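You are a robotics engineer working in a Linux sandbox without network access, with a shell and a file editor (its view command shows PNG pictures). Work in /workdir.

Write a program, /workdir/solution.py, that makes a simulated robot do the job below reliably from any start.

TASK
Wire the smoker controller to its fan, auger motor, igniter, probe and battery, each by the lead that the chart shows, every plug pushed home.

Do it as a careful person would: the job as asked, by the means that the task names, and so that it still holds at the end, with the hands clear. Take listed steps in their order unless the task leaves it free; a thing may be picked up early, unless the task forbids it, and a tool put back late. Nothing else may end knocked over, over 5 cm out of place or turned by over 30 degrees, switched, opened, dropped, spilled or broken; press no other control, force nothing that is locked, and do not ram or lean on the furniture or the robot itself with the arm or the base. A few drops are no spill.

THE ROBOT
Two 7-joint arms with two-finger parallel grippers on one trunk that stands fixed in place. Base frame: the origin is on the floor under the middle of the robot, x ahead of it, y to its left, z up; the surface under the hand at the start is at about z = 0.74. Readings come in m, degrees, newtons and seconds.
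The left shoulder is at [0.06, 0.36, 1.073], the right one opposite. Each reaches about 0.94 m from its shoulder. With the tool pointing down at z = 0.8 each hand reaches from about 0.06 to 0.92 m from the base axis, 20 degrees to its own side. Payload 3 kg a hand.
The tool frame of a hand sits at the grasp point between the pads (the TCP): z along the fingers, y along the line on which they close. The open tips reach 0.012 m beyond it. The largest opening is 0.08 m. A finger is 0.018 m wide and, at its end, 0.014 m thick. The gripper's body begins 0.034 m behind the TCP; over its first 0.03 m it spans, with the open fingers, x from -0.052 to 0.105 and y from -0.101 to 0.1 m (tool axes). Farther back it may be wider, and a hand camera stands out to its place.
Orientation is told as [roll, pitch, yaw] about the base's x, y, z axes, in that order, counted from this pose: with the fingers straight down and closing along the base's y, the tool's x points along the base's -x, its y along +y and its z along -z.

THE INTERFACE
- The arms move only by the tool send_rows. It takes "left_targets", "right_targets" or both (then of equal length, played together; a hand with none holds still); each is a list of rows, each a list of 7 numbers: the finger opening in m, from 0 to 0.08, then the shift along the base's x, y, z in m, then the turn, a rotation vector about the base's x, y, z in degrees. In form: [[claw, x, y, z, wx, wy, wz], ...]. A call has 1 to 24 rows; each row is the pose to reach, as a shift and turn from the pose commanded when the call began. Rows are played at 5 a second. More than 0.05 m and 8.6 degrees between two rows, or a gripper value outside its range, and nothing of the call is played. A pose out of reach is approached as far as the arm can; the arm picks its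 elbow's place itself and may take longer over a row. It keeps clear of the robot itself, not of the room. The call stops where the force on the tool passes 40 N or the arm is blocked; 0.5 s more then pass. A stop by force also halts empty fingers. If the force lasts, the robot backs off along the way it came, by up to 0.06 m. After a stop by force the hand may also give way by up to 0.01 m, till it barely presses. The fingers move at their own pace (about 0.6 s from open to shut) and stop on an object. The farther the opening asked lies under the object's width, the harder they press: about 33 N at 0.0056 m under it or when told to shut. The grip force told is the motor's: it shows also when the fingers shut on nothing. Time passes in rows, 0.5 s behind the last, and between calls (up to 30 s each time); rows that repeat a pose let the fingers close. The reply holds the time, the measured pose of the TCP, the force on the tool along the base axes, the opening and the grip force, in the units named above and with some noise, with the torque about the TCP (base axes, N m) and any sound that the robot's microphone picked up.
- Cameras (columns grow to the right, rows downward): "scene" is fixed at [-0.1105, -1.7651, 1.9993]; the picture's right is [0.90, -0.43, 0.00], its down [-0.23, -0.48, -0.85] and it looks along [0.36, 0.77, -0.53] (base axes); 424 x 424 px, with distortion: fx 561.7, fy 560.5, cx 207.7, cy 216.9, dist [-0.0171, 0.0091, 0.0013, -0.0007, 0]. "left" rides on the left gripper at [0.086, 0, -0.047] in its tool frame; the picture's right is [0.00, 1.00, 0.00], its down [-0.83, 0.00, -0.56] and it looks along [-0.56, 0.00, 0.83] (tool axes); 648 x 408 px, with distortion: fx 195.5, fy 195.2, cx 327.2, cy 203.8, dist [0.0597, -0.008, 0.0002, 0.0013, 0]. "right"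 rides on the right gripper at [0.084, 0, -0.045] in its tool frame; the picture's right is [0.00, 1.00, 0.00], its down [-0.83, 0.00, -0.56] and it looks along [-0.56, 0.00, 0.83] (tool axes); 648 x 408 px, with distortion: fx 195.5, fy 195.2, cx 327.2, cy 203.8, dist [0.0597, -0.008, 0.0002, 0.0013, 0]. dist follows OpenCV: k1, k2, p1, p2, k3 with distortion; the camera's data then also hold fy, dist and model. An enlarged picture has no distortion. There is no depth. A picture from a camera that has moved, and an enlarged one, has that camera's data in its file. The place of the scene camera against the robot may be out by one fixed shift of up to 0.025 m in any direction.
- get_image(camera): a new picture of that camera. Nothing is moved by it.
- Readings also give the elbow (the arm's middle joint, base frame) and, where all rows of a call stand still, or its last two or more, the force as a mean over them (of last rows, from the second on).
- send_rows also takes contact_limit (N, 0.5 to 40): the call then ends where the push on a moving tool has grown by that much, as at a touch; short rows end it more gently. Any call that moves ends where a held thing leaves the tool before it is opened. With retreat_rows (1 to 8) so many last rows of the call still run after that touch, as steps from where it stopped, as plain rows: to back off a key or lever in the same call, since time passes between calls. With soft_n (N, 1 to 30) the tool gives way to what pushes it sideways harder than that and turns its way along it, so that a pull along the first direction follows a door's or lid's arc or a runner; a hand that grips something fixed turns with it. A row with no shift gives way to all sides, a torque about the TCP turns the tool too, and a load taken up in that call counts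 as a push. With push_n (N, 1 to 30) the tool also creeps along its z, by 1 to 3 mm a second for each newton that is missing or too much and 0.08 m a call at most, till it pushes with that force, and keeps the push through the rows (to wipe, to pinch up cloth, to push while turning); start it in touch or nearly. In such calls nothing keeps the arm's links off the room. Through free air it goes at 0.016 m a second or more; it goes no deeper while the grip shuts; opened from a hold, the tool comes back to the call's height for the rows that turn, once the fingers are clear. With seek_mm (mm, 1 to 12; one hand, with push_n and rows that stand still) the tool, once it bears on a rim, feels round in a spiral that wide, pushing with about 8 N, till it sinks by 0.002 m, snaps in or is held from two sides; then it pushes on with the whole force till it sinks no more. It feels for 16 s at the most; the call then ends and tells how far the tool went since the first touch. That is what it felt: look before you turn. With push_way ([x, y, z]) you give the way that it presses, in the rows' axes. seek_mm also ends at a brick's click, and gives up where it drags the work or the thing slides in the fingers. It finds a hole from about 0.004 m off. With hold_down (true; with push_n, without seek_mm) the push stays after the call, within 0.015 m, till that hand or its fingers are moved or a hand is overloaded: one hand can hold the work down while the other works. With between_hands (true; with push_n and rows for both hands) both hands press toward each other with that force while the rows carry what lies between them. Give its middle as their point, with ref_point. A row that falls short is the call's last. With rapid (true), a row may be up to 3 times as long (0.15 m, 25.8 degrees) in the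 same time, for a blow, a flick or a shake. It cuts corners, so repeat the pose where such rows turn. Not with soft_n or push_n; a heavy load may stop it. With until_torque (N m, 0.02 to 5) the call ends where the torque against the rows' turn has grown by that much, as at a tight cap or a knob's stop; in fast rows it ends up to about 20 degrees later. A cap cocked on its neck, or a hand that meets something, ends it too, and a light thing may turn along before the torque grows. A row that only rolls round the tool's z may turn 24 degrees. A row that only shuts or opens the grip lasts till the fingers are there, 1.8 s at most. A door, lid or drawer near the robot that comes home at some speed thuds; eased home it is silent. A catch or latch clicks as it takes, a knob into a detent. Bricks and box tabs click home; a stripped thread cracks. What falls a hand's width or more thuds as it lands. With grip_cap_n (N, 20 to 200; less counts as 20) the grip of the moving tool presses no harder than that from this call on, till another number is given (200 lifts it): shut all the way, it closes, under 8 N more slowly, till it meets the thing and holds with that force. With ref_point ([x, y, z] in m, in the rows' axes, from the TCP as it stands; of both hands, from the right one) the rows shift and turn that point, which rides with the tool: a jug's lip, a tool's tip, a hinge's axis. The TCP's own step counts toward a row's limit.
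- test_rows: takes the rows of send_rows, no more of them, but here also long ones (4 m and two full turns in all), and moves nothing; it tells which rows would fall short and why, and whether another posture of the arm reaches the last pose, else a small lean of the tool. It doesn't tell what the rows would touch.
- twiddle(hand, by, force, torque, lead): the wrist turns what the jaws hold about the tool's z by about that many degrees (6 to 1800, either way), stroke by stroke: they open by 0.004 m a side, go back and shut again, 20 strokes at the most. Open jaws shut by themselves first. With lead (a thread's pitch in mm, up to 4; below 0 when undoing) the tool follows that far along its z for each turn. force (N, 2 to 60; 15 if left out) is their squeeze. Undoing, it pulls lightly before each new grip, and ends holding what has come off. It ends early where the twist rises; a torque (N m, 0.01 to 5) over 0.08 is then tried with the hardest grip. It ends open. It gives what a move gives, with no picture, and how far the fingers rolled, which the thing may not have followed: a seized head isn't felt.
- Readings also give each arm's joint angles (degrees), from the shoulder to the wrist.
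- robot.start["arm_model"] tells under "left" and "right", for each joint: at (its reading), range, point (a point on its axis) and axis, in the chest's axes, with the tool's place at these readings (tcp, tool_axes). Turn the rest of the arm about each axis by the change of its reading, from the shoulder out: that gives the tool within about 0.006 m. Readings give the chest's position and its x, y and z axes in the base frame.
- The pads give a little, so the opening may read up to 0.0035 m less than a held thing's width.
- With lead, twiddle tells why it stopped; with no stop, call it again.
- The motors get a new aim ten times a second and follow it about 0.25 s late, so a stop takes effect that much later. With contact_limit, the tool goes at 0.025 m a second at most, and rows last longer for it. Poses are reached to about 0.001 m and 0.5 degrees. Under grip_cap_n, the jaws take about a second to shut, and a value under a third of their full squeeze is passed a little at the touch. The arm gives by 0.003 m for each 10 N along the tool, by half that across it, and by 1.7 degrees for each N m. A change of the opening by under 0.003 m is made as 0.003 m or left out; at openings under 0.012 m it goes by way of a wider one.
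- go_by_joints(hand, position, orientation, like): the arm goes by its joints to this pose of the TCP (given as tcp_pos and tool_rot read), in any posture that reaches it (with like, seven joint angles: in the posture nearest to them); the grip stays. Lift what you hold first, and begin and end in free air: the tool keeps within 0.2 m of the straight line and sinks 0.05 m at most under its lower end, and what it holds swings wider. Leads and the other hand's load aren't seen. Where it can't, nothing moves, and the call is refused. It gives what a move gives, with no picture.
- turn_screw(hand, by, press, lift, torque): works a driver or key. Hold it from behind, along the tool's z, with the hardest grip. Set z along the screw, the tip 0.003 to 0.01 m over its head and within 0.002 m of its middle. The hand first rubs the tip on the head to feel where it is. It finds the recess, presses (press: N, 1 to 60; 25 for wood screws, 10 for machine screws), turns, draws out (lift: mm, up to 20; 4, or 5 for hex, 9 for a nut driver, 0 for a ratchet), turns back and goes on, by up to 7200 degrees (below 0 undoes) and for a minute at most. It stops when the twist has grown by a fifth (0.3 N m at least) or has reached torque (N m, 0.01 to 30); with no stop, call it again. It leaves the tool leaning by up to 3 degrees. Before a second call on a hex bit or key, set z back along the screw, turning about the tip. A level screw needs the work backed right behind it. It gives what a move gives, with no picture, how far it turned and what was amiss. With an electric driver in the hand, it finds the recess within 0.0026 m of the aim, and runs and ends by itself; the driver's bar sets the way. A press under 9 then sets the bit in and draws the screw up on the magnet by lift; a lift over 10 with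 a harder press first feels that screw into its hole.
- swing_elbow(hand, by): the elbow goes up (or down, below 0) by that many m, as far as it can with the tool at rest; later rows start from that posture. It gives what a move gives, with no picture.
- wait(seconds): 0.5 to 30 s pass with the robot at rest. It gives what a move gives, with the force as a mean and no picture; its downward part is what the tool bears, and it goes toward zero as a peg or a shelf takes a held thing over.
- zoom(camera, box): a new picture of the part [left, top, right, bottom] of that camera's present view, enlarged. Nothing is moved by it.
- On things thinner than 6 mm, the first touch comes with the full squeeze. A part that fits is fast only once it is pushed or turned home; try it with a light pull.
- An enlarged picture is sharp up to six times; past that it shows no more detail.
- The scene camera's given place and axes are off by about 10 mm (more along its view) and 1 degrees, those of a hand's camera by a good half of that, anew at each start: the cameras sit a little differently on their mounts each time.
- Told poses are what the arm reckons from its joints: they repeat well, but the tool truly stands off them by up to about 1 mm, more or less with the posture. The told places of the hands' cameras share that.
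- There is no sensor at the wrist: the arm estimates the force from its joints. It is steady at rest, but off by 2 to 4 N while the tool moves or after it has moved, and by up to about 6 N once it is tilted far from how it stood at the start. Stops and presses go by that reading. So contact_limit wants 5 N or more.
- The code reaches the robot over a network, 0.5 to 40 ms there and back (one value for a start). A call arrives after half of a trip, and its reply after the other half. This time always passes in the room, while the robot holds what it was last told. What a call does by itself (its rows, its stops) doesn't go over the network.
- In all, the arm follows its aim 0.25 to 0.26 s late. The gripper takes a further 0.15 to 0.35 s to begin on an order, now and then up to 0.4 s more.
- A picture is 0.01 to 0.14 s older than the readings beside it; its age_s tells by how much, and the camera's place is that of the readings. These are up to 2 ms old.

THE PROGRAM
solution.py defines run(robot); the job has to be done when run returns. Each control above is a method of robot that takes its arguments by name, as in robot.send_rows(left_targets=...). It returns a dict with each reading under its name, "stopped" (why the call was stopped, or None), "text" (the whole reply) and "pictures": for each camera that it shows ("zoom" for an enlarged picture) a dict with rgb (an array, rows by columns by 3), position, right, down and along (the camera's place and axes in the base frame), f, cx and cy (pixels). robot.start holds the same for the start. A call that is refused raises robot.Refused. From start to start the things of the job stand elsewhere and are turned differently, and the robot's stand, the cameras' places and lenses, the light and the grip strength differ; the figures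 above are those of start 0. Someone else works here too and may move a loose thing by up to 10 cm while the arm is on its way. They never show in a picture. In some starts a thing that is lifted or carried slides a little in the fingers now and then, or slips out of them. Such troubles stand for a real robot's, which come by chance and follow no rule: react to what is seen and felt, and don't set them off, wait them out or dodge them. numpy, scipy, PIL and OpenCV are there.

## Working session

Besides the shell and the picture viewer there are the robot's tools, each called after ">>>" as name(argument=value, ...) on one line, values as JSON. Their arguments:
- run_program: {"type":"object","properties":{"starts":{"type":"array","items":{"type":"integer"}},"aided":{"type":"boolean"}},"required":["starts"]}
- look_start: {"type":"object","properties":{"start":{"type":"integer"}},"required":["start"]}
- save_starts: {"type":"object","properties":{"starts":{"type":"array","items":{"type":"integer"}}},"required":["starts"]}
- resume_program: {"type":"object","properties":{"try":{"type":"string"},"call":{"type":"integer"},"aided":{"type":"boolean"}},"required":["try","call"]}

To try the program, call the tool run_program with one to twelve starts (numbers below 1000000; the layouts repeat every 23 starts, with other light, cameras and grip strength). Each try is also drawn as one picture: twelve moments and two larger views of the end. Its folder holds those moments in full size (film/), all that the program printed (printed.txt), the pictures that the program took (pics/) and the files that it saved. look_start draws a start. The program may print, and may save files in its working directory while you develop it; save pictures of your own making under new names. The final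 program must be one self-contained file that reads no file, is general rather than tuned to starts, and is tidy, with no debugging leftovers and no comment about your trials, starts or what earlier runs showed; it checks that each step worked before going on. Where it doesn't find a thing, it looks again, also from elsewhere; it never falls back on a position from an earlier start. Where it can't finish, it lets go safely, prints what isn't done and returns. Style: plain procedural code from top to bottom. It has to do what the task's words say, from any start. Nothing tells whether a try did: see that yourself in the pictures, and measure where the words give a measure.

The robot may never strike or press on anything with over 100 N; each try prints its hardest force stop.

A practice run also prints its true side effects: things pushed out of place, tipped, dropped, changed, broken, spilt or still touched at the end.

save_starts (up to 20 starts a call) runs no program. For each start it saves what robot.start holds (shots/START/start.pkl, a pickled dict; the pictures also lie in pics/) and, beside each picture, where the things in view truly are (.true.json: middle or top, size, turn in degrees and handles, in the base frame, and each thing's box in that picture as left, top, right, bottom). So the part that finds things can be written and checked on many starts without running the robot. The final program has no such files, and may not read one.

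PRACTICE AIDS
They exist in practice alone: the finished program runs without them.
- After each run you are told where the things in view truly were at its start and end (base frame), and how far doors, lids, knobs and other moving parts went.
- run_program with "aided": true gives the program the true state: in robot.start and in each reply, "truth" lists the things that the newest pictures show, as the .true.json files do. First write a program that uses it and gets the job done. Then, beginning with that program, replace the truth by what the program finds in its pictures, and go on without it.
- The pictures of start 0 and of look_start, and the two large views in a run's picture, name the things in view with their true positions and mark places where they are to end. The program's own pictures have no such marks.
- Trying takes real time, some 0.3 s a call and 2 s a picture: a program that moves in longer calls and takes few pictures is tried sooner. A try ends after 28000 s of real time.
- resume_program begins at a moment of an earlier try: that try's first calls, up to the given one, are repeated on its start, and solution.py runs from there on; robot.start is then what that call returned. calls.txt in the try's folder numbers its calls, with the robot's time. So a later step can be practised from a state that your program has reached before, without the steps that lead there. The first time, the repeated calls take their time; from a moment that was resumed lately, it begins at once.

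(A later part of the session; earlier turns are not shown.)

```bash
cd /workdir && cat src/a_base.py src/d_table.py
```

```text
"""Wire the smoker controller to its five devices with the leads that the chart names."""

from itertools import combinations, product
from types import SimpleNamespace

import cv2
import numpy as np
from scipy import ndimage, sparse
from scipy.optimize import least_squares, linear_sum_assignment
from scipy.sparse.csgraph import connected_components, dijkstra
from scipy.spatial import cKDTree
from scipy.spatial.transform import Rotation

PORTS = ("FAN", "AUGER", "IGNITER", "PROBE", "POWER")
HANDS = ("left", "right")
SIDE = {"left": 1.0, "right": -1.0}
UP = np.array([0.0, 0.0, 1.0])
TOOL_DOWN = np.diag([-1.0, 1.0, -1.0])
POSTURE = [0.0, 15.0, 0.0, 115.0, 0.0, 70.0, 0.0]  # joint angles with the elbow up and the wrist unwound
REACH = 0.795  # from shoulder to wrist
ROW_TURN = 8.3
FAST, STEADY, SLOW, CREEP = 0.045, 0.025, 0.012, 0.005  # m for each row
PUSH, HARD_PUSH = 23.0, 27.0  # N on a plug

# Sizes of the things, in m.
TABLE_GUESS = 0.74
SOCKET_HEIGHT = 0.046
SOCKET_PITCH = 0.042
HOLE_RADIUS, RING_RADIUS = 0.0033, 0.0083
BOARD_EDGE = 0.012
PLUG_RADIUS, PLUG_LENGTH = 0.0065, 0.0265
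PIN_SHORT = 0.006  # a plug that stops farther than this from home has missed the hole
LEG = 0.225  # from a plug's middle to the bend halfway along its lead

# How a plug is held: the lean of the hand, and the TCP's place behind and above the plug's middle.
LEAN = 24.0
GRIP_BACK, GRIP_UP = 0.011, 0.0085
PLUG_OPENING, LOOSE, WIDE = 0.022, 0.024, 0.064  # the fingers before a plug, leaving one, and leaving a cable
PINCH_BACK = -0.002
PINCH_SKEWS = np.array([0.0, -12.0, 12.0, -24.0, 24.0, -36.0, 36.0])
READY = 0.175  # this far from the panel a hand fits beside a plug, and the table's edge is not too near
RAKED = 0.11  # this far from the panel a cable can be pinched whichever way it runs
# Heights of the TCP over the table: with the fingertips on it, while carrying, and clear of everything.
TOUCH, CARRY, HOVER = 0.015, 0.085, 0.18


class CannotFinish(Exception):
    """The job cannot be taken any further."""


# ---------------------------------------------------------------- geometry

def unit(v):
    return v / np.linalg.norm(v, axis=-1, keepdims=True)


def wrap(degrees):
    return (degrees + 180.0) % 360.0 - 180.0


def direction(heading, tilt=0.0):
    h, t = np.broadcast_arrays(np.radians(heading), np.radians(tilt))
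    return np.stack([np.cos(h) * np.cos(t), np.sin(h) * np.cos(t), np.sin(t)], axis=-1)


def heading_of(v):
    return np.degrees(np.arctan2(v[..., 1], v[..., 0]))


def tool_axes(heading, lean, roll=0.0):
    """Fingers down, leaning towards the heading, the camera on the side facing away from it."""
    angles = np.stack(np.broadcast_arrays(heading, roll, -lean), axis=-1)
    return Rotation.from_euler("ZXY", angles, degrees=True).as_matrix() @ TOOL_DOWN


def pose(position, heading, lean=LEAN, roll=0.0):
    """One pose, or an array of them, as position, heading, lean and roll."""
    return np.stack(np.broadcast_arrays(*np.transpose(position), heading, lean, roll), axis=-1).astype(float)


def shifted(start, shift):
    return start + np.concatenate([shift, np.zeros_like(shift)], axis=-1)


def turn_between(start, end):
    return Rotation.from_matrix(end @ start.T).as_rotvec(degrees=True)


# ---------------------------------------------------------------- moving

def listen(job, reply):
    """Keep the sounds that a reply of the robot tells of."""
    job.heard += " ".join(line for line in reply["text"].splitlines() if line.startswith("heard"))
    return reply


def measured_pose(job, hand):
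    """Position, heading, lean and roll of a tool; the heading is counted on past half a turn."""
    turn = Rotation.from_euler("xyz", job.reading[hand + "_tool_rot"], degrees=True)
    heading, roll, pitch = turn.as_euler("ZXY", degrees=True)
    known = job.aim[hand][3] if hand in job.aim else 0.0
    return pose(job.reading[hand + "_tcp_pos"], known + wrap(heading - known), -pitch, roll)


def force_on(job, hand):
    return np.array(job.reading[hand + "_wrist_force"])


def steps_through(start, waypoints, speed):
    """Poses through the waypoints, no farther apart than a row may be."""
    steps = []
    for end in waypoints:
        turn = np.linalg.norm(end[3:] - start[3:]) * 1.03
        count = max(np.linalg.norm(end[:3] - start[:3]) / speed, turn / ROW_TURN, 1.0)
        count = int(np.ceil(count - 1e-6))
        steps += [start + (end - start) * (k + 1) / count for k in range(count)]
        start = end
    return steps


def rows_for(start, steps, opening):
    axes = tool_axes(*start[3:])
    return [[float(opening), *(step[:3] - start[:3]).tolist(),
             *turn_between(axes, tool_axes(*step[3:])).tolist()] for step in steps]


def play(job, steps, **options):
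    """Send one call's worth of poses for each named hand. Tells whether nothing stopped them."""
    rows = {hand + "_targets": rows_for(job.aim[hand], poses, job.opening[hand]) for hand, poses in steps.items()}
    job.reading = listen(job, job.robot.send_rows(**rows, **options))
    stopped = job.reading["stopped"]
    job.aim.update({hand: measured_pose(job, hand) if stopped else poses[-1] for hand, poses in steps.items()})
    return not stopped


def move(job, paths, speed=FAST, settle=0, **options):
    """Take each named hand through its waypoints, all at once. Tells whether they arrived."""
    steps = {hand: steps_through(job.aim[hand], path, speed) for hand, path in paths.items()}
    count = max(len(s) for s in steps.values()) + settle
    steps = {hand: s + [s[-1]] * (count - len(s)) for hand, s in steps.items()}
    for first in range(0, count, 24):
        arrived = play(job, {hand: s[first:first + 24] for hand, s in steps.items()}, **options)
        for hand in HANDS:
            now = measured_pose(job, hand)
            gap = np.abs(now - job.aim[hand])
            if (gap[:3].max() > 0.004 or gap[3:].max() > 2.0) and np.linalg.norm(force_on(job, hand)) < 8:
                job.aim[hand] = now
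                arrived = arrived and hand not in paths
        if not arrived:
            return False
    return True


def unwind(job, hand, goal):
    """Take an arm to a high pose by its joints, which brings it back to its usual posture."""
    move(job, {hand: [shifted(job.aim[hand], UP * max(goal[2] - job.aim[hand][2], 0.0))]})
    turn = Rotation.from_matrix(tool_axes(*goal[3:]) @ TOOL_DOWN).as_euler("xyz", degrees=True)
    try:
        job.reading = listen(job, job.robot.go_by_joints(hand=hand, position=goal[:3].tolist(),
                                                         orientation=turn.tolist(), like=POSTURE))
    except job.robot.Refused:
        return
    job.aim[hand] = goal
    job.aim[hand] = measured_pose(job, hand)


def set_fingers(job, hand, opening):
    """Open or shut the fingers where the hand stands, and tell how far apart they end."""
    job.opening[hand] = opening
    play(job, {hand: [job.aim[hand]] * 2})
    return job.reading[hand + "_width"]


# ---------------------------------------------------------------- cameras

def camera_axes(picture):
    return Rotation.from_matrix(np.column_stack([picture[k] for k in ("right", "down", "along")])).as_matrix()


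def read_mount(start, hand):
    """The told place of a hand's camera in its tool frame, and its lens."""
    picture = start["pictures"][hand]
    tool = Rotation.from_euler("xyz", start[hand + "_tool_rot"], degrees=True).as_matrix() @ TOOL_DOWN
    return SimpleNamespace(origin=tool.T @ (np.array(picture["position"]) - start[hand + "_tcp_pos"]),
                           axes=tool.T @ camera_axes(picture), lens=picture, error=np.zeros(6))


def place_camera(view, error):
    """Set a view's camera to its told place, corrected by the error of the mount."""
    view.origin = view.told_origin + view.told_axes @ error[:3]
    view.axes = view.told_axes @ Rotation.from_rotvec(error[3:]).as_matrix()


def zoom_box(job, hand, points):
    """The part of a hand camera's present picture that holds the points."""
    mount, now = job.mount[hand], measured_pose(job, hand)
    lens, tool = mount.lens, tool_axes(*now[3:])
    camera = SimpleNamespace(told_origin=now[:3] + tool @ mount.origin, told_axes=tool @ mount.axes)
    place_camera(camera, mount.error)
    seen = (points - camera.origin) @ camera.axes
    flat = seen[:, :2] / np.maximum(seen[:, 2:], 0.01)
    square = np.minimum((flat ** 2).sum(axis=1, keepdims=True), 4.0)
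    k1, k2 = lens.get("dist", (0.0, 0.0))[:2]
    pixels = flat * (1 + k1 * square + k2 * square ** 2) * lens["f"] + [lens["cx"], lens["cy"]]
    size = np.array(lens["rgb"].shape[1::-1])
    low = np.clip(np.floor(pixels.min(axis=0)), 0, size - 40)
    high = np.clip(np.ceil(pixels.max(axis=0)), low + 40, size)
    return [int(v) for v in (*low, *high)]


def look(job, hand, points):
    """An enlarged picture of the points from a hand's camera."""
    picture = listen(job, job.robot.zoom(camera=hand, box=zoom_box(job, hand, points)))["pictures"]["zoom"]
    view = SimpleNamespace(hand=hand, rgb=np.asarray(picture["rgb"]), focal=picture["f"],
                           centre=np.array([picture["cx"], picture["cy"]]) - 0.5,
                           told_origin=np.array(picture["position"]), told_axes=camera_axes(picture))
    place_camera(view, job.mount[hand].error)
    return view


def corners(middle, *halves):
    """The corners of the box that reaches from the middle by each half edge, both ways."""
    points = np.array([middle], float)
    for half in halves:
        points = np.vstack([points - half, points + half])
    return points


def project(view, points):
    seen = (points - view.origin) @ view.axes
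    return seen[..., :2] / np.maximum(seen[..., 2:], 1e-3) * view.focal + view.centre


def rays(view, pixels):
    flat = (np.asarray(pixels, float) - view.centre) / view.focal
    return unit(np.concatenate([flat, np.ones_like(flat[..., :1])], axis=-1) @ view.axes.T)


def on_plane(view, pixels, point, normal):
    way = rays(view, pixels)
    return view.origin + way * ((point - view.origin) @ normal / (way @ normal))[..., None]


def in_picture(view, pixels):
    return ((pixels >= 0) & (pixels <= np.array(view.rgb.shape[1::-1]) - 1)).all(axis=-1)


def resample(view, points, image=None):
    """What a view shows at a grid of points, and where it shows anything."""
    pixels = project(view, points).astype(np.float32)
    return cv2.remap(view.rgb if image is None else image, pixels[..., 0], pixels[..., 1], cv2.INTER_LINEAR,
                     borderMode=cv2.BORDER_REPLICATE), in_picture(view, pixels)


def grid(corner, across, down, width, height):
    return corner + np.arange(width)[None, :, None] * across + np.arange(height)[:, None, None] * down


# ---------------------------------------------------------------- the leads on the table

def ground_of(image, window):
    """A picture without the things in it that are much narrower than the window."""
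    small = cv2.resize(image, None, fx=1 / 3, fy=1 / 3, interpolation=cv2.INTER_AREA)
    return cv2.resize(cv2.medianBlur(small, window // 6 * 2 + 1), image.shape[1::-1])


def lead_shares(job, image, ground):
    """For each lead, how much of each pixel it covers, judged against the colour of the ground."""
    ratio = (cv2.GaussianBlur(image, (0, 0), 0.7) + 4.0) / (ground + 4.0)
    tint = chroma(ratio)
    cast = ground.reshape(-1, 3).mean(axis=0)
    tints = chroma(np.array(job.colours) / (cast / cast.mean()))
    coloured = np.abs(chroma(np.array(job.colours))) > 0.1
    turns = np.abs(np.angle(tint / tints[:, None, None])) + np.where(coloured, 0, 9)[:, None, None]
    shares = np.abs(tint) / np.abs(tints)[:, None, None] * (turns == turns.min(axis=0)) * (turns < 0.6)
    contrast = np.clip((250 / (ground + 4.0)).mean(axis=-1) - 1, 0.12, 0.45)
    shares[~coloured] = (ratio.mean(axis=-1) - 1.02 - 4 * np.maximum(np.abs(tint) - 0.08, 0)) / contrast
    return np.clip(shares * 1.6 - 0.3, 0, 1).astype(np.float32)


def other_leads(shares, lead):
    return np.delete(shares, lead, axis=0).max(axis=0)


def open_sockets(job, lead):
    return [socket for socket in job.ports[lead] if socket not in job.home]


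def table_grid(job):
    """Points a millimetre apart, just above the free part of the table."""
    near, far, left, right = job.free
    return grid(on_panel(job, near, left, 0.004 - SOCKET_HEIGHT), -job.left * 0.001, -job.inward * 0.001,
                int((left - right) * 1000), int((far - near) * 1000))


def map_value(job, image, points):
    """What a map of the table holds at the points; zero beyond it."""
    out, left, _ = panel_place(job, points)
    return ndimage.map_coordinates(image, [1000 * (out - job.free[0]), 1000 * (job.free[2] - left)], order=1)


def measure_table(job, views):
    """Narrow the free part of the table to where its colour goes on."""
    points = table_grid(job)[::4, ::4]
    alike = np.zeros(points.shape[:2], bool)
    for view in views:
        image, inside = resample(view, points)
        image = cv2.medianBlur(image, 5) + 4.0
        colour = np.median(image[:40][inside[:40]], axis=0)
        alike |= inside & (np.abs(chroma(image / colour)) < 0.055)
    depth = np.argmax(np.cumsum(alike.mean(axis=1) - 0.5))
    sums = np.cumsum(alike[:depth].mean(axis=0) - 0.5)
    near, _, left, _ = job.free
    job.free = (near, near + 0.004 * (depth - 1), left - 0.004 * (np.argmin(sums) + 4), left - 0.004 * (np.argmax(sums) - 4))


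def plug_pattern():
    """Places on and around a plug, along and across it from its middle, and what each counts for."""
    along, across = np.mgrid[-0.032:0.0221:0.002, -0.012:0.0121:0.002].reshape(2, -1)
    half, aside = PLUG_LENGTH / 2, np.abs(across)
    body = (np.abs(along) < half - 0.001) & (aside < PLUG_RADIUS - 0.001)
    tail = (along < -half) & (aside < 0.001)
    front = (along > half + 0.004) & (aside < 0.005)
    around = (aside > PLUG_RADIUS + 0.003) | ((along < -half - 0.004) & (aside > 0.005))
    weights = sum(weight * part / part.sum() for weight, part in ((0.75, body), (0.25, tail), (-0.35, front), (-1.0, around)))
    return (along + 1j * across)[weights != 0], weights[weights != 0]


def find_plugs(job, view, shares, lead, points):
    """A lead's plugs in a map made from one view; other leads may hide parts of them."""
    share, others = shares[lead], other_leads(shares, lead)
    pattern, weights = plug_pattern()
    turns = np.exp(1j * np.radians(np.arange(-180, 180, 6)))
    shifts = np.mgrid[-6:7:1.5, -6:7:1.5].reshape(2, -1).T @ [1, 1j]
    places = shifts[:, None, None] + 1000 * pattern * turns[:, None]
    blob = cv2.GaussianBlur(share + 0.5 * others * (cv2.blur(share, (13, 13)) > 0.35), (0, 0), 5)
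    peaks = np.argwhere((blob > 0.5) & (blob == ndimage.maximum_filter(blob, 13)))
    plugs = []
    for row, column in sorted(peaks, key=lambda peak: -blob[tuple(peak)])[:8]:
        own, hidden = (ndimage.map_coordinates(image, [row - places.real, column - places.imag], order=1)
                       for image in (share, others))
        scores = own @ weights + 0.6 * hidden @ np.maximum(weights, 0)
        best = turns[np.argmax(scores.max(axis=0))]
        likely = np.exp((scores - scores.max()) / 0.03) * ((turns / best).real > 0.8)
        shift, turn = likely.sum(axis=1) @ shifts / likely.sum() / 1000, likely.sum(axis=0) @ turns
        middle = points[row, column] + shift.real * job.inward + shift.imag * job.left
        middle = on_plane(view, project(view, middle), UP * (job.table + PLUG_RADIUS), UP)
        heading = job.ahead + np.angle(turn, deg=True)
        whole = in_picture(view, project(view, corners(middle, PLUG_LENGTH * direction(heading)))).all()
        plugs.append(SimpleNamespace(lead=lead, middle=middle, heading=heading, score=scores.max() - 0.2 * (not whole)))
    return plugs


def cable_points(share, points):
    """Every second point of a map where a lead's share shows its cable."""
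    return points[::2, ::2][cv2.blur(share, (3, 3))[::2, ::2] > 0.38]


def cable_headings(points, places):
    """The direction, one way or the other, in which a cable of these points runs at the places."""
    flat = points[:, 0] + 1j * points[:, 1]
    return np.array([np.angle(((flat[near] - flat[near].mean()) ** 2).sum(), deg=True) / 2
                     for near in cKDTree(points).query_ball_point(places, 0.012)])


def links(job, cover, points, reach):
    """Pairs of points within reach of each other, how far apart they are, and how little covers the way between."""
    first, second = cKDTree(points).query_pairs(reach, output_type="ndarray").T
    steps = points[second] - points[first]
    parts = np.linspace(0, 1, int(reach / 0.02) + 4)[1:-1]
    least = np.min([map_value(job, cover, points[first] + part * steps) for part in parts], axis=0)
    return first, second, np.linalg.norm(steps, axis=1), least


def lead_graph(job, scene, lead):
    """Points on a lead, and the lengths between neighbours and across the stretches that other leads hide."""
    points = cable_points(scene.shares[lead], table_grid(job))
    if len(points) < 30:
        return points[:0], None
    first, second, lengths, least = links(job, scene.shares.max(axis=0), points, 0.02)
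    lengths = lengths * (1 + 10 * lengths) * np.where(least > 0.25, 1, 4)
    graph = sparse.csr_matrix((lengths, (first, second)), shape=(len(points),) * 2)
    pieces = connected_components(graph, directed=False)[1]
    kept = np.bincount(pieces)[pieces] >= 30
    others = cv2.dilate(other_leads(scene.shares, lead), np.ones((11, 11)))
    near = np.flatnonzero(kept & (map_value(job, others, points) > 0.4))
    first, second, lengths, least = links(job, others, points[near], 0.12)
    hidden = (least > 0.4) & (pieces[near[first]] != pieces[near[second]])
    graph += sparse.csr_matrix((1.05 * lengths[hidden], (near[first[hidden]], near[second[hidden]])), shape=graph.shape)
    return points[kept], graph[kept][:, kept]


def trace_lead(job, scene, lead):
    """How a loose lead lies: its points, how far along it each is from a plug, and its bend."""
    points, graph = lead_graph(job, scene, lead)
    if len(points) == 0:
        return None
    thickest = points[np.argmax(map_value(job, cv2.GaussianBlur(scene.shares[lead], (0, 0), 6), points))]
    ends = [plug.middle for plug in scene.plugs[lead]] or [thickest]
    gaps, nearest = cKDTree(points).query(ends)
    from_plug = (dijkstra(graph, directed=False, indices=nearest) + gaps[:, None]).min(axis=0)
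    points, from_plug = points[np.isfinite(from_plug)], from_plug[np.isfinite(from_plug)]
    off_bend = np.abs(from_plug - (np.clip(from_plug.max(), LEG, 1.1 * LEG) if len(ends) == 2 else LEG))
    return SimpleNamespace(lead=lead, points=points, from_plug=from_plug, off_bend=off_bend,
                           bend=points[np.argmin(off_bend)], middle=points.mean(axis=0), ends=np.mean(ends, axis=0))


def loop_of(job, lie):
    """Places inside a lead whose legs nearly touch or cross, where the shut fingertips fit best; none if it is open."""
    points = table_grid(job)[::2, ::2]
    gaps = cKDTree(lie.points).query(points, distance_upper_bound=0.06)[0]
    gaps = np.where(ndimage.binary_fill_holes(gaps < 0.008), gaps, 0.0)
    return points[gaps > np.clip(gaps.max() - 0.002, 0.009, 0.016)]


def lies_on(job, scene, upper, lower):
    """Whether one lead hides a part of another."""
    first, second = cKDTree(lower.points).query_pairs(0.012, output_type="ndarray").T
    between = (lower.points[first] + lower.points[second]) / 2
    on_top = map_value(job, scene.shares[upper.lead] - scene.shares[lower.lead], between) > 0.5
    return (on_top & (cKDTree(upper.points).query(between)[0] < 0.002)).sum() > 4


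def map_table(job, views):
    """For each lead, a map of where it is on the table, its loose plugs and, if both are loose, how it lies."""
    points = table_grid(job)
    nearest = np.full(points.shape[:2], np.inf)
    scene = SimpleNamespace(shares=np.zeros((len(PORTS), *nearest.shape), np.float32), plugs=[[] for _ in PORTS],
                            eyes=[view.origin for view in views])
    found = []
    for view in views:
        image, inside = resample(view, points)
        columns = np.flatnonzero(inside.any(axis=0))
        part = np.s_[..., columns[0]:columns[-1] + 1]
        image, inside, seen_points = image[:, part[1]], inside[part], points[:, part[1]]
        shares = lead_shares(job, image, ground_of(image, 60)) * inside
        distance = np.where(inside, np.linalg.norm(seen_points - view.origin, axis=2), np.inf)
        scene.shares[part] = np.where(distance < nearest[part], shares, scene.shares[part])
        nearest[part] = np.minimum(nearest[part], distance)
        found += [plug for lead in range(len(PORTS)) if open_sockets(job, lead)
                  for plug in find_plugs(job, view, shares, lead, seen_points)]
    for plug in sorted(found, key=lambda plug: -plug.score):
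        plugs = scene.plugs[plug.lead]
        plugged = [job.sockets[socket] for socket in job.ports[plug.lead] if socket in job.home]
        if (plug.score > 0.6 and len(plugs) + len(plugged) < 2
                and all(np.linalg.norm(plug.middle - other.middle) > 0.019 for other in plugs)
                and all(np.linalg.norm(plug.middle - socket) > 0.07 for socket in plugged)):
            plugs.append(plug)
    scene.lies = [trace_lead(job, scene, lead) if len(open_sockets(job, lead)) == 2 else None for lead in range(len(PORTS))]
    return scene


def look_at_table(job, again=0):
    """Four pictures that cover the table, from both hands above it; each time again from another place."""
    out, left = ((0.09, 0.0), (0.12, 0.05), (0.07, -0.05))[again % 3]
    goals = {hand: pose(on_panel(job, out, left + 0.24 * side, 0.19), job.ahead, -20) for hand, side in SIDE.items()}
    for _ in range(3):
        arrived = move(job, {hand: [goal] for hand, goal in goals.items()}, settle=1)
        for hand, goal in goals.items():
            if np.abs(job.reading[hand + "_joint angles"])[[2, 4]].max() > 50:
                unwind(job, hand, goal)
        if arrived:
            break
    return [look(job, hand, corners(on_panel(job, 0.16, aside * side, -SOCKET_HEIGHT), job.left * 0.19, job.inward * 0.16))
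            for hand, side in SIDE.items() for aside in (0.13, 0.44)]
```

```bash
cd /workdir && cat src/f_plan.py src/z_run.py
```

```text
# ---------------------------------------------------------------- where a hand can go and grip

def hand_points():
    """Points on the outside of a hand, in its tool frame: body, block, camera and fingertips."""
    body = [(x, y, -0.034) for x in (-0.022, 0.022) for y in np.linspace(-0.102, 0.102, 11)]
    wider = [(x, y, -0.06) for x in (-0.032, 0.032) for y in (-0.102, 0.102)]
    block = [(-0.053, y, -0.046) for y in (-0.016, 0.016)]
    camera = [(x, y, z) for x, z in ((0.088, -0.04), (0.106, -0.06)) for y in (-0.024, 0.0, 0.024)]
    tips = [(x, y, 0.012) for x in (-0.009, 0.009) for y in (-0.034, 0.0, 0.034)]
    return np.array(body + wider + block + camera + tips)


def clearance(job, poses, plugged):
    """How far a hand down at the table stays off the panel and off the plugs in the given sockets."""
    points = poses[:, None, :3] + hand_points() @ tool_axes(*poses[:, 3:].T).transpose(0, 2, 1)
    out, left, up = panel_place(job, points)
    sockets = panel_place(job, job.sockets)[1]
    wall = np.where(up < -0.028, BOARD_EDGE, 0.0)
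    for socket in plugged:
        wall[(np.abs(left - sockets[socket]) < 0.022) & (up < 0.018)] = 0.045
    wall[(left > sockets.max() + 0.13) | (left < sockets.min() - 0.13)] = -1.0
    return (out - wall).min(axis=1)


def wrist_turn(job, hand, poses):
    """How far poses head outwards from the line of the arm, counted the way round that the wrist can turn."""
    return wrap(SIDE[hand] * (poses[..., 3] - heading_of(poses[..., :3] - job.shoulder[hand])) + 28) - 28


def within_turn(job, hand, poses):
    """The poses with their headings counted that way round."""
    heading = heading_of(poses[..., :3] - job.shoulder[hand]) + SIDE[hand] * wrist_turn(job, hand, poses)
    return pose(poses[..., :3], heading, poses[..., 4])


def arm_line(job, hand, poses):
    """The way from the shoulder to the wrist."""
    return poses[..., :3] - 0.207 * tool_axes(*poses[..., 3:].T)[..., 2] - job.shoulder[hand]


def in_reach(job, hand, poses, most_turn=105):
    turn = wrist_turn(job, hand, poses)
    return (np.linalg.norm(arm_line(job, hand, poses), axis=-1) < REACH) & (turn > -175) & (turn < most_turn)


def grip_poses(job, middles, headings, back=GRIP_BACK):
    """Poses with the fingertips on the table, so far behind each of the middles."""
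    places = np.atleast_2d(middles - np.asarray(back)[..., None] * direction(headings))
    return pose(np.c_[places[:, :2], np.full(len(places), job.table + TOUCH)], headings)


def socket_pose(job, socket, out):
    """The pose that holds a plug in line with a socket, so far short of home."""
    return pose(job.sockets[socket] - job.inward * (PLUG_LENGTH / 2 + GRIP_BACK + out) + UP * GRIP_UP, job.ahead)


def hands_for(job, socket):
    """The hands that can push a plug into a socket."""
    return [hand for hand in HANDS if in_reach(job, hand, socket_pose(job, socket, -0.01))]


def covered(job, image, poses, inner, outer, length=0.008):
    """The share of two strips, one on each side of each pose, that a map shows as covered, added up."""
    along, across = (values.ravel() for values in np.meshgrid(np.linspace(-length, length, 5), np.linspace(inner, outer, 7)))
    ahead, aside = direction(poses[:, 3, None]), direction(poses[:, 3, None] + 90)
    return sum(map_value(job, image, poses[:, None, :3] + along[:, None] * ahead + side * across[:, None] * aside).mean(axis=1)
               for side in (-1, 1))


def clutter(job, scene, lead, poses, opening):
    """About how many cables would come under the fingers, or between them beside the lead; a plug counts for more."""
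    things = scene.shares.max(axis=0)
    things += 2 * cv2.morphologyEx(things, cv2.MORPH_OPEN, cv2.getStructuringElement(cv2.MORPH_ELLIPSE, (9, 9)))
    return 4 * (covered(job, things, poses, opening / 2, opening / 2 + 0.015)
                + covered(job, other_leads(scene.shares, lead), poses, 0.0, opening / 2))


def tried_before(job, poses):
    """How often a pose close to each of these has been tried for the present lead."""
    tried = np.reshape(job.tried, (-1, 1, 6))
    return ((np.linalg.norm(poses[:, :2] - tried[..., :2], axis=2) < 0.018)
            & (np.abs(wrap(poses[:, 3] - tried[..., 3])) < 40)).sum(axis=0)


def plug_grips(job, scene, plug, socket, room=0.006):
    """The ways to take a plug to a socket, with what speaks against each. Fingers that shut askew turn it straight."""
    grips = []
    for skew in (0, -12, 12, -24, 24):
        poses = grip_poses(job, plug.middle - 0.006 * direction(plug.heading), plug.heading + skew, GRIP_BACK - 0.006)
        opening = PLUG_OPENING + 0.0003 * abs(skew)
        cables = clutter(job, scene, plug.lead, poses, opening + 0.002)[0]
        if clearance(job, poses, job.home)[0] < room or cables > 2.2:
            continue
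        cost = 1.5 * cables + 0.6 * tried_before(job, poses)[0] + 0.0005 * skew ** 2
        grips += [SimpleNamespace(hand=hand, lead=plug.lead, socket=socket, place=plug.middle, opening=opening,
                                  pose=within_turn(job, hand, poses[0]), widths=(0.0095, 0.0145),
                                  cost=cost + 0.1 * (SIDE[hand] * poses[0, 1] < 0) + 0.3 * job.misses[hand]
                                  + 0.02 * max(wrist_turn(job, hand, poses[0]) - 100, 0))
                  for hand in hands_for(job, socket) if in_reach(job, hand, poses, 130)[0]]
    return grips


def pinches(job, scene, lead, places, tangents):
    """The ways to pinch a cable at places where it runs along the tangents, with what speaks against each."""
    which = np.repeat(np.arange(len(places)), len(PINCH_SKEWS))
    skews = np.tile(PINCH_SKEWS, len(places))
    poses = grip_poses(job, places[which], tangents[which] + skews, PINCH_BACK)
    own = cv2.blur(scene.shares[lead], (5, 5))
    own /= max(np.percentile(map_value(job, own, places), 70), 0.2)
    openings = np.array([0.02, 0.034])
    costs = np.array([2 * clutter(job, scene, lead, poses, opening) + 20 * (opening - 0.02)
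                      + 1.2 * covered(job, own, poses, 0.004, opening / 2) for opening in openings])
    rest = 0.8 * tried_before(job, poses) + 0.5 * np.maximum(1 - map_value(job, own, places[which]), 0) + 0.0007 * skews ** 2
    rest[clearance(job, poses, job.home) < 0.005] = np.inf
    return which, poses, openings[costs.argmin(axis=0)], costs.min(axis=0) + rest


def pinchable(job, lie):
    """Whether the panel leaves room for a hand to pinch a lead near its bend."""
    places = lie.points[lie.off_bend < 0.03]
    turns = wrap(2 * (cable_headings(lie.points, places) - job.ahead)) / 2
    poses = grip_poses(job, places, job.ahead + turns - np.clip(turns, -24, 24), PINCH_BACK)
    return len(places) > 0 and clearance(job, poses, job.home).max() > 0.005


def cable_grips(job, scene, lie, off_bend):
    """For each hand and either way round, the best pinch along a lead's cable, about so far from its bend."""
    usable = np.flatnonzero(lie.from_plug > 0.035)[::2]
    if len(usable) == 0:
        return []
    inwards = job.ahead + wrap(2 * (cable_headings(lie.points, lie.points[usable]) - job.ahead)) / 2
    grips = []
    for tangents, extra in ((inwards, 0.0), (inwards + 180, 0.2)):
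        which, poses, openings, costs = pinches(job, scene, lie.lead, lie.points[usable], tangents)
        off = lie.off_bend[usable[which]]
        costs += 14 * np.abs(off - off_bend) + 60 * np.maximum(off - 0.05, 0) + extra
        for hand in HANDS:
            possible = np.where(in_reach(job, hand, poses), costs + 0.2 * (SIDE[hand] * poses[:, 1] < 0), np.inf)
            best = np.argmin(possible)
            point = usable[which[best]]
            if np.isfinite(possible[best]):
                grips.append(SimpleNamespace(hand=hand, lead=lie.lead, lie=lie, place=lie.points[point],
                                             tangent=tangents[which[best]], pose=within_turn(job, hand, poses[best]),
                                             opening=openings[best], cost=possible[best],
                                             hang=LEG + max(LEG - lie.from_plug[point], 0.0)))
    return grips


# ---------------------------------------------------------------- where a lead is to lie

def edge_margin(job, points):
    """How far the outermost of the points is from the table's edges."""
    out, left, _ = panel_place(job, points)
    return np.min([job.free[1] - out, job.free[2] - left, left - job.free[3]], axis=0).min(axis=-1)


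def overhangs(job, lie):
    """Whether a lead runs over the table's front edge and has its bend beyond it."""
    return lie.off_bend.min() > 0.012 and job.free[1] - panel_place(job, lie.bend)[0] < 0.012


def in_front_of(job, lead, points):
    """From zero to one, how much points lie where a lead is to hang between its sockets."""
    left = panel_place(job, points)[1]
    first, last = np.sort(panel_place(job, job.sockets[job.ports[lead]])[1])
    return np.clip(np.minimum(left - first, last - left) / 0.02 + 2, 0, 1)


def socket_on(job, lead, side):
    """The left or the right one of a lead's sockets."""
    return max(job.ports[lead], key=lambda socket: side * job.sockets[socket] @ job.left)


def taking_costs(job, scene, lead, middles, headings, socket):
    """What speaks against a plug lying so, if it is to be taken to a socket next."""
    poses = grip_poses(job, middles, headings)
    reached = np.any([in_reach(job, hand, shifted(poses, -0.02 * SIDE[hand] * job.left), 140)
                      for hand in hands_for(job, socket)], axis=0)
    others = cv2.blur(other_leads(scene.shares, lead), (9, 9))
    return (2.5 * ~reached + 5 * covered(job, others, poses, 0.0, 0.035, 0.03)
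            + 60 * np.maximum(0.02 - clearance(job, poses, job.home), 0))


def ready_costs(job, scene, lead, bends, pointings):
    """What speaks against a lead lying so just before it is wired: its first socket should face its middle."""
    costs = 40 * np.maximum(READY - panel_place(job, bends)[0], 0) + 0.06 * np.abs(np.abs(wrap(pointings - job.ahead)) - 90)
    for side in (-1, 1):
        mine = np.sign(direction(pointings) @ job.left) == side
        first = socket_on(job, lead, -side)
        costs[mine] += (12 * np.maximum(np.abs((bends[mine] - job.sockets[first]) @ job.left + 0.12 * side) - 0.025, 0)
                        + 1.2 * job.unplugged.count(first))
        for leg in (-1, 1):
            middles = bends[mine] + 0.21 * direction(pointings[mine]) + 0.022 * leg * direction(pointings[mine] + 90)
            costs[mine] += 0.7 * taking_costs(job, scene, lead, middles, pointings[mine], socket_on(job, lead, leg))
    return costs


def waiting_costs(job, lead, points):
    """What speaks against a lead's points lying so while the leads before it are wired."""
    costs = 0.6 * np.abs((points.mean(axis=1) - job.sockets[job.ports[lead]].mean(axis=0)) @ job.left)
    for earlier in range(len(PORTS)):
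        inside = in_front_of(job, earlier, points)
        near = np.linalg.norm(job.sockets[job.ports[earlier]] - points[:, :1], axis=2).min(axis=1) < 0.16
        costs += (6 if earlier == job.lead else 0.8 * (earlier < lead)) * (inside.mean(axis=1) + 0.3 * (inside[:, 0] + near))
    return costs


def plan_laying(job, scene, grip):
    """Add to a grip on a loose lead where to lay that lead down, and what speaks against that."""
    lie, present = grip.lie, grip.lead == job.lead
    out, aside, pointings = (values.ravel() for values in np.meshgrid(
        np.arange(READY + 0.015, 0.06, -0.015), np.arange(job.free[3] + 0.04, job.free[2] - 0.04, 0.02),
        job.ahead + np.outer([-1, 1], np.arange(60, 121, 15))))
    bends = on_panel(job, out, aside, -SOCKET_HEIGHT)
    along = np.r_[0, np.repeat(np.linspace(0.02, grip.hang, 8), 2)][:, None]
    across = np.r_[0, np.tile([-0.022, 0.022], 8)][:, None]
    points = bends[:, None] + along * direction(pointings)[:, None] + across * direction(pointings + 90)[:, None]
    crowd = other_leads(scene.shares, grip.lead) + (0 if present else 2 * scene.shares[job.lead])
    others = map_value(job, cv2.GaussianBlur(crowd, (0, 0), 12), points)
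    costs = (np.clip((0.075 - edge_margin(job, points)) / 0.025, 0, 5) ** 2 + 3 * others[:, 0]
             + (8 if present else 14) * others.mean(axis=1)
             + np.clip((0.05 - panel_place(job, points)[0].min(axis=1)) / 0.02, 0, 3) ** 2)
    for other in scene.lies:
        if other and other is not lie:
            costs += np.clip(2.5 - np.linalg.norm(points - other.bend, axis=2).min(axis=1) / 0.02, 0, 1.5)
    if present:
        costs += min(1 + job.moves[grip.lead], 3) * ready_costs(job, scene, grip.lead, bends, pointings)
    else:
        costs += waiting_costs(job, grip.lead, points)
    poses = grip_poses(job, bends, grip.tangent + pointings - heading_of(lie.middle - grip.place), PINCH_BACK)
    starts = shifted(poses, 1.15 * grip.hang * direction(pointings))
    allowed = in_reach(job, grip.hand, poses) & in_reach(job, grip.hand, starts) & (clearance(job, poses, job.home) > 0.02)
    costs += 0.002 * np.abs(within_turn(job, grip.hand, poses)[:, 3] - grip.pose[3])
    costs += 0.4 * tried_before(job, pose(bends, pointings))
    best = np.argmin(np.where(allowed, costs, np.inf))
    grip.goal, grip.pointing = within_turn(job, grip.hand, poses[best]), pointings[best]
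    grip.cost += costs[best] if allowed[best] else np.inf
    return grip


def lifting_grip(job, scene, lie):
    """The best way to move a loose lead: by its bend, where it cannot hook on to anything. None if there is none."""
    off_bend = (0.0, 0.0, 0.03, 0.015)[job.moves[lie.lead] % 4] if lie.lead == job.lead else 0.0
    grips = [plan_laying(job, scene, grip) for grip in cable_grips(job, scene, lie, off_bend)]
    return min((grip for grip in grips if np.isfinite(grip.cost)), key=lambda grip: grip.cost, default=None)


def legs_meet(lie, plugs):
    """Whether the two legs of a lead touch or cross between its plugs and its bend."""
    span = np.mean([plug.middle for plug in plugs], axis=0) - lie.bend
    along, across = ((lie.points - lie.bend) @ direction(heading_of(span) + turn) for turn in (0, 90))
    slices = [across[np.abs(along - place) < 0.004] for place in np.arange(0.04, np.linalg.norm(span) - 0.035, 0.008)]
    return any(len(part) and np.ptp(part) < 0.011 for part in slices)


def plugging_grip(job, scene):
    """The best way to take the present lead's next plug to its socket, or None.

    A lead stays free of loops if it lies along the panel, the plug nearer to the panel goes first, into the socket
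    on the side of the bend, and each plug is turned to the panel the short way.
    """
    plugs, sockets, lie = scene.plugs[job.lead], open_sockets(job, job.lead), scene.lies[job.lead]
    if len(plugs) < len(sockets) or (len(sockets) == 2 and lie is None):
        return None
    if len(sockets) == 1:
        plug, socket, misfit = plugs[0], sockets[0], 0.0
        side = 1 if socket == socket_on(job, job.lead, 1) else -1
    else:
        pointing = heading_of(plugs[0].middle + plugs[1].middle - 2 * lie.bend)
        side = 1 if direction(pointing) @ job.left > 0 else -1
        plug = max(plugs, key=lambda plug: plug.middle @ direction(pointing - 90 * side))
        socket = socket_on(job, job.lead, -side)
        misfit = (20 * max(abs((job.sockets[socket] - lie.bend) @ job.left * side - 0.12) - 0.05, 0)
                  + 20 * max(0.15 - panel_place(job, lie.bend)[0], 0)
                  + 0.04 * max(abs(wrap(pointing - job.ahead - 90 * side)) - 15, 0) + 1.6 * legs_meet(lie, plugs)
                  + 1.0 * any(other and other is not lie and lies_on(job, scene, other, lie) for other in scene.lies))
    grips = plug_grips(job, scene, plug, socket)
    backwards = 3.6 / (1 + sum(map(job.unplugged.count, job.ports[job.lead])))
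    for grip in grips:
        grip.cost += misfit + (0 if -45 < (grip.pose[3] - job.ahead) * side < 170 else backwards)
    return min(grips, key=lambda grip: grip.cost, default=None)


def resting_pose(job, scene, grip):
    """A free place, close to where a plug was taken, to lay it down again."""
    out, left = (values.ravel() for values in np.meshgrid(np.arange(-0.03, 0.016, 0.015), np.arange(-0.03, 0.031, 0.015)))
    middles = on_panel(job, READY + out, panel_place(job, grip.place)[1] + left, -SOCKET_HEIGHT)
    headings = np.full(len(middles), grip.pose[3])
    poses = grip_poses(job, middles, headings)
    costs = (taking_costs(job, scene, grip.lead, middles, headings, grip.socket)
             + 4 * np.linalg.norm(middles - grip.place, axis=1) + 100 * ~in_reach(job, grip.hand, poses))
    return poses[np.argmin(costs)]


# ---------------------------------------------------------------- the job

def in_the_way(job, lie):
    """Whether the present lead, once plugged in, would hang over a loose one or keep the hand from its bend."""
    return (in_front_of(job, job.lead, lie.points).mean() + in_front_of(job, job.lead, lie.bend) > 0.2
            or np.linalg.norm(job.sockets[job.ports[job.lead]] - lie.bend, axis=1).min() < 0.15)


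def make_room(job, scene):
    """Move one loose lead that is tight against the panel, in the way or about to fall. Tells whether there was one."""
    present, loose = scene.lies[job.lead], [lie for lie in scene.lies if lie]
    for lie in loose:
        if job.rakes[lie.lead] < 4 and (draw_in(job, scene, lie, 0.065 * job.inward) if overhangs(job, lie)
                                        else not pinchable(job, lie) and rake(job, scene, lie)):
            return True
    above = {lie.lead: [other.lead for other in loose if other is not lie and lies_on(job, scene, other, lie)] for lie in loose}
    falling = {lie.lead for lie in loose if lie is not present and edge_margin(job, lie.points) < 0.005}
    hindering = {lie.lead for lie in loose if present and lie is not present and in_the_way(job, lie)}
    wanted = {lead for lead in falling | hindering | set(above.get(job.lead, ())) if job.moves[lead] < 4}
    wanted |= {upper for lead in wanted for upper in above[lead] if job.moves[upper] < 2}
    grips = [grip for grip in (lifting_grip(job, scene, scene.lies[lead]) for lead in wanted) if grip]
    if grips:
        costs = [grip.cost + 2.5 * len(above[grip.lead]) + job.moves[grip.lead] - 2.5 * (grip.lead in falling)
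                 for grip in grips]
        move_lead(job, scene, grips[np.argmin(costs)])
    return bool(grips)


def haul_back(job, scene, socket):
    """Draw the present lead back, to the outer side of its plugged end, if it hangs over the front edge."""
    lie = trace_lead(job, scene, job.lead)
    if lie is None or job.rakes[job.lead] >= 8:
        return False
    lie.off_bend = job.free[1] - panel_place(job, lie.points)[0]
    outwards = job.left if socket == socket_on(job, job.lead, 1) else -job.left
    aside = max(0.16 - (lie.points[np.argmin(lie.off_bend)] - job.sockets[socket]) @ outwards, 0.0)
    shift = 0.06 * job.inward if scene.plugs[job.lead] else 0.11 * job.inward + aside * outwards
    return lie.off_bend.min() < 0.005 and draw_in(job, scene, lie, shift)


def advance(job, scene, idle):
    """Plug in one end of the present lead, or else work towards that. Tells whether there was anything to do."""
    grip, lie = plugging_grip(job, scene), scene.lies[job.lead]
    plugged = [socket for socket in job.ports[job.lead] if socket in job.home]
    limit = 3.5 - 0.7 * sum(job.misses.values()) if plugged else 1.0 + 0.5 * job.moves[job.lead] + idle
    if lie and job.just_laid and spread(job, scene, lie):
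        job.just_laid = False
    elif grip and grip.cost < limit:
        if take(job, scene, grip, aim_at_plug):
            plug_in(job, scene, grip)
    elif plugged:
        return haul_back(job, scene, plugged[0]) or (idle > 0 and unplug(job, scene, plugged[0]))
    else:
        grip = lie and lifting_grip(job, scene, lie)
        if not grip:
            return False
        move_lead(job, scene, grip)
        job.just_laid = True
    return True


def wire(job, lead):
    """Connect one port of the controller to its device."""
    job.lead, job.tried, job.misses = lead, [], dict.fromkeys(HANDS, 0)
    job.moves, job.rakes, job.just_laid = [0] * len(PORTS), [0] * len(PORTS), False
    idle = 0
    for _ in range(40):
        scene = map_table(job, look_at_table(job, idle))
        idle = 0 if make_room(job, scene) or advance(job, scene, idle) else idle + 1
        if "pop" in job.heard:
            check_sockets(job)
        if not open_sockets(job, lead):
            return
        if idle > 5:
            break
    raise CannotFinish(f"the {PORTS[lead]} lead could not be plugged in")


def wire_all(job):
    """Find the sockets, read labels and chart, and wire the ports in their order until no socket is open."""
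    find_controller(job)
    job.ports = read_labels(job, calibrate(job))
    job.colours = read_chart(job)
    measure_table(job, look_at_table(job))
    for _ in range(3 * len(PORTS)):
        wire(job, next(lead for lead in range(len(PORTS)) if open_sockets(job, lead)))
        if len(job.home) == len(job.sockets):
            check_sockets(job)
        if len(job.home) == len(job.sockets):
            return
    raise CannotFinish("plugs keep coming out")


def let_go(job):
    """Lower whatever a hand still holds on to the table, open the hand and lift it clear."""
    for hand in HANDS:
        if job.opening[hand] == 0.0:
            job.aim[hand] = measured_pose(job, hand)
            move(job, {hand: [at_height(job, job.aim[hand], TOUCH + 0.005)]}, CREEP, contact_limit=12)
            rise(job, hand)


def run(robot):
    chest = np.array(robot.start["chest position"])
    job = SimpleNamespace(robot=robot, reading=robot.start, heard="", aim={}, opening=dict.fromkeys(HANDS, 0.08),
                          mount={hand: read_mount(robot.start, hand) for hand in HANDS},
                          shoulder={hand: chest + robot.start["arm_model"][hand]["point"][0] for hand in HANDS},
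                          bias={hand: np.zeros(3) for hand in HANDS},
                          free=(BOARD_EDGE, 0.34, 0.7, -0.7), ports=None, home={}, unplugged=[])
    job.aim = {hand: measured_pose(job, hand) for hand in HANDS}
    try:
        wire_all(job)
        print("All five leads are plugged in at both ends.")
    except (CannotFinish, robot.Refused) as trouble:
        let_go(job)
        missing = [name for lead, name in enumerate(PORTS) if job.ports is None or open_sockets(job, lead)]
        print(f"Not done: {', '.join(missing)} ({trouble}).")
```

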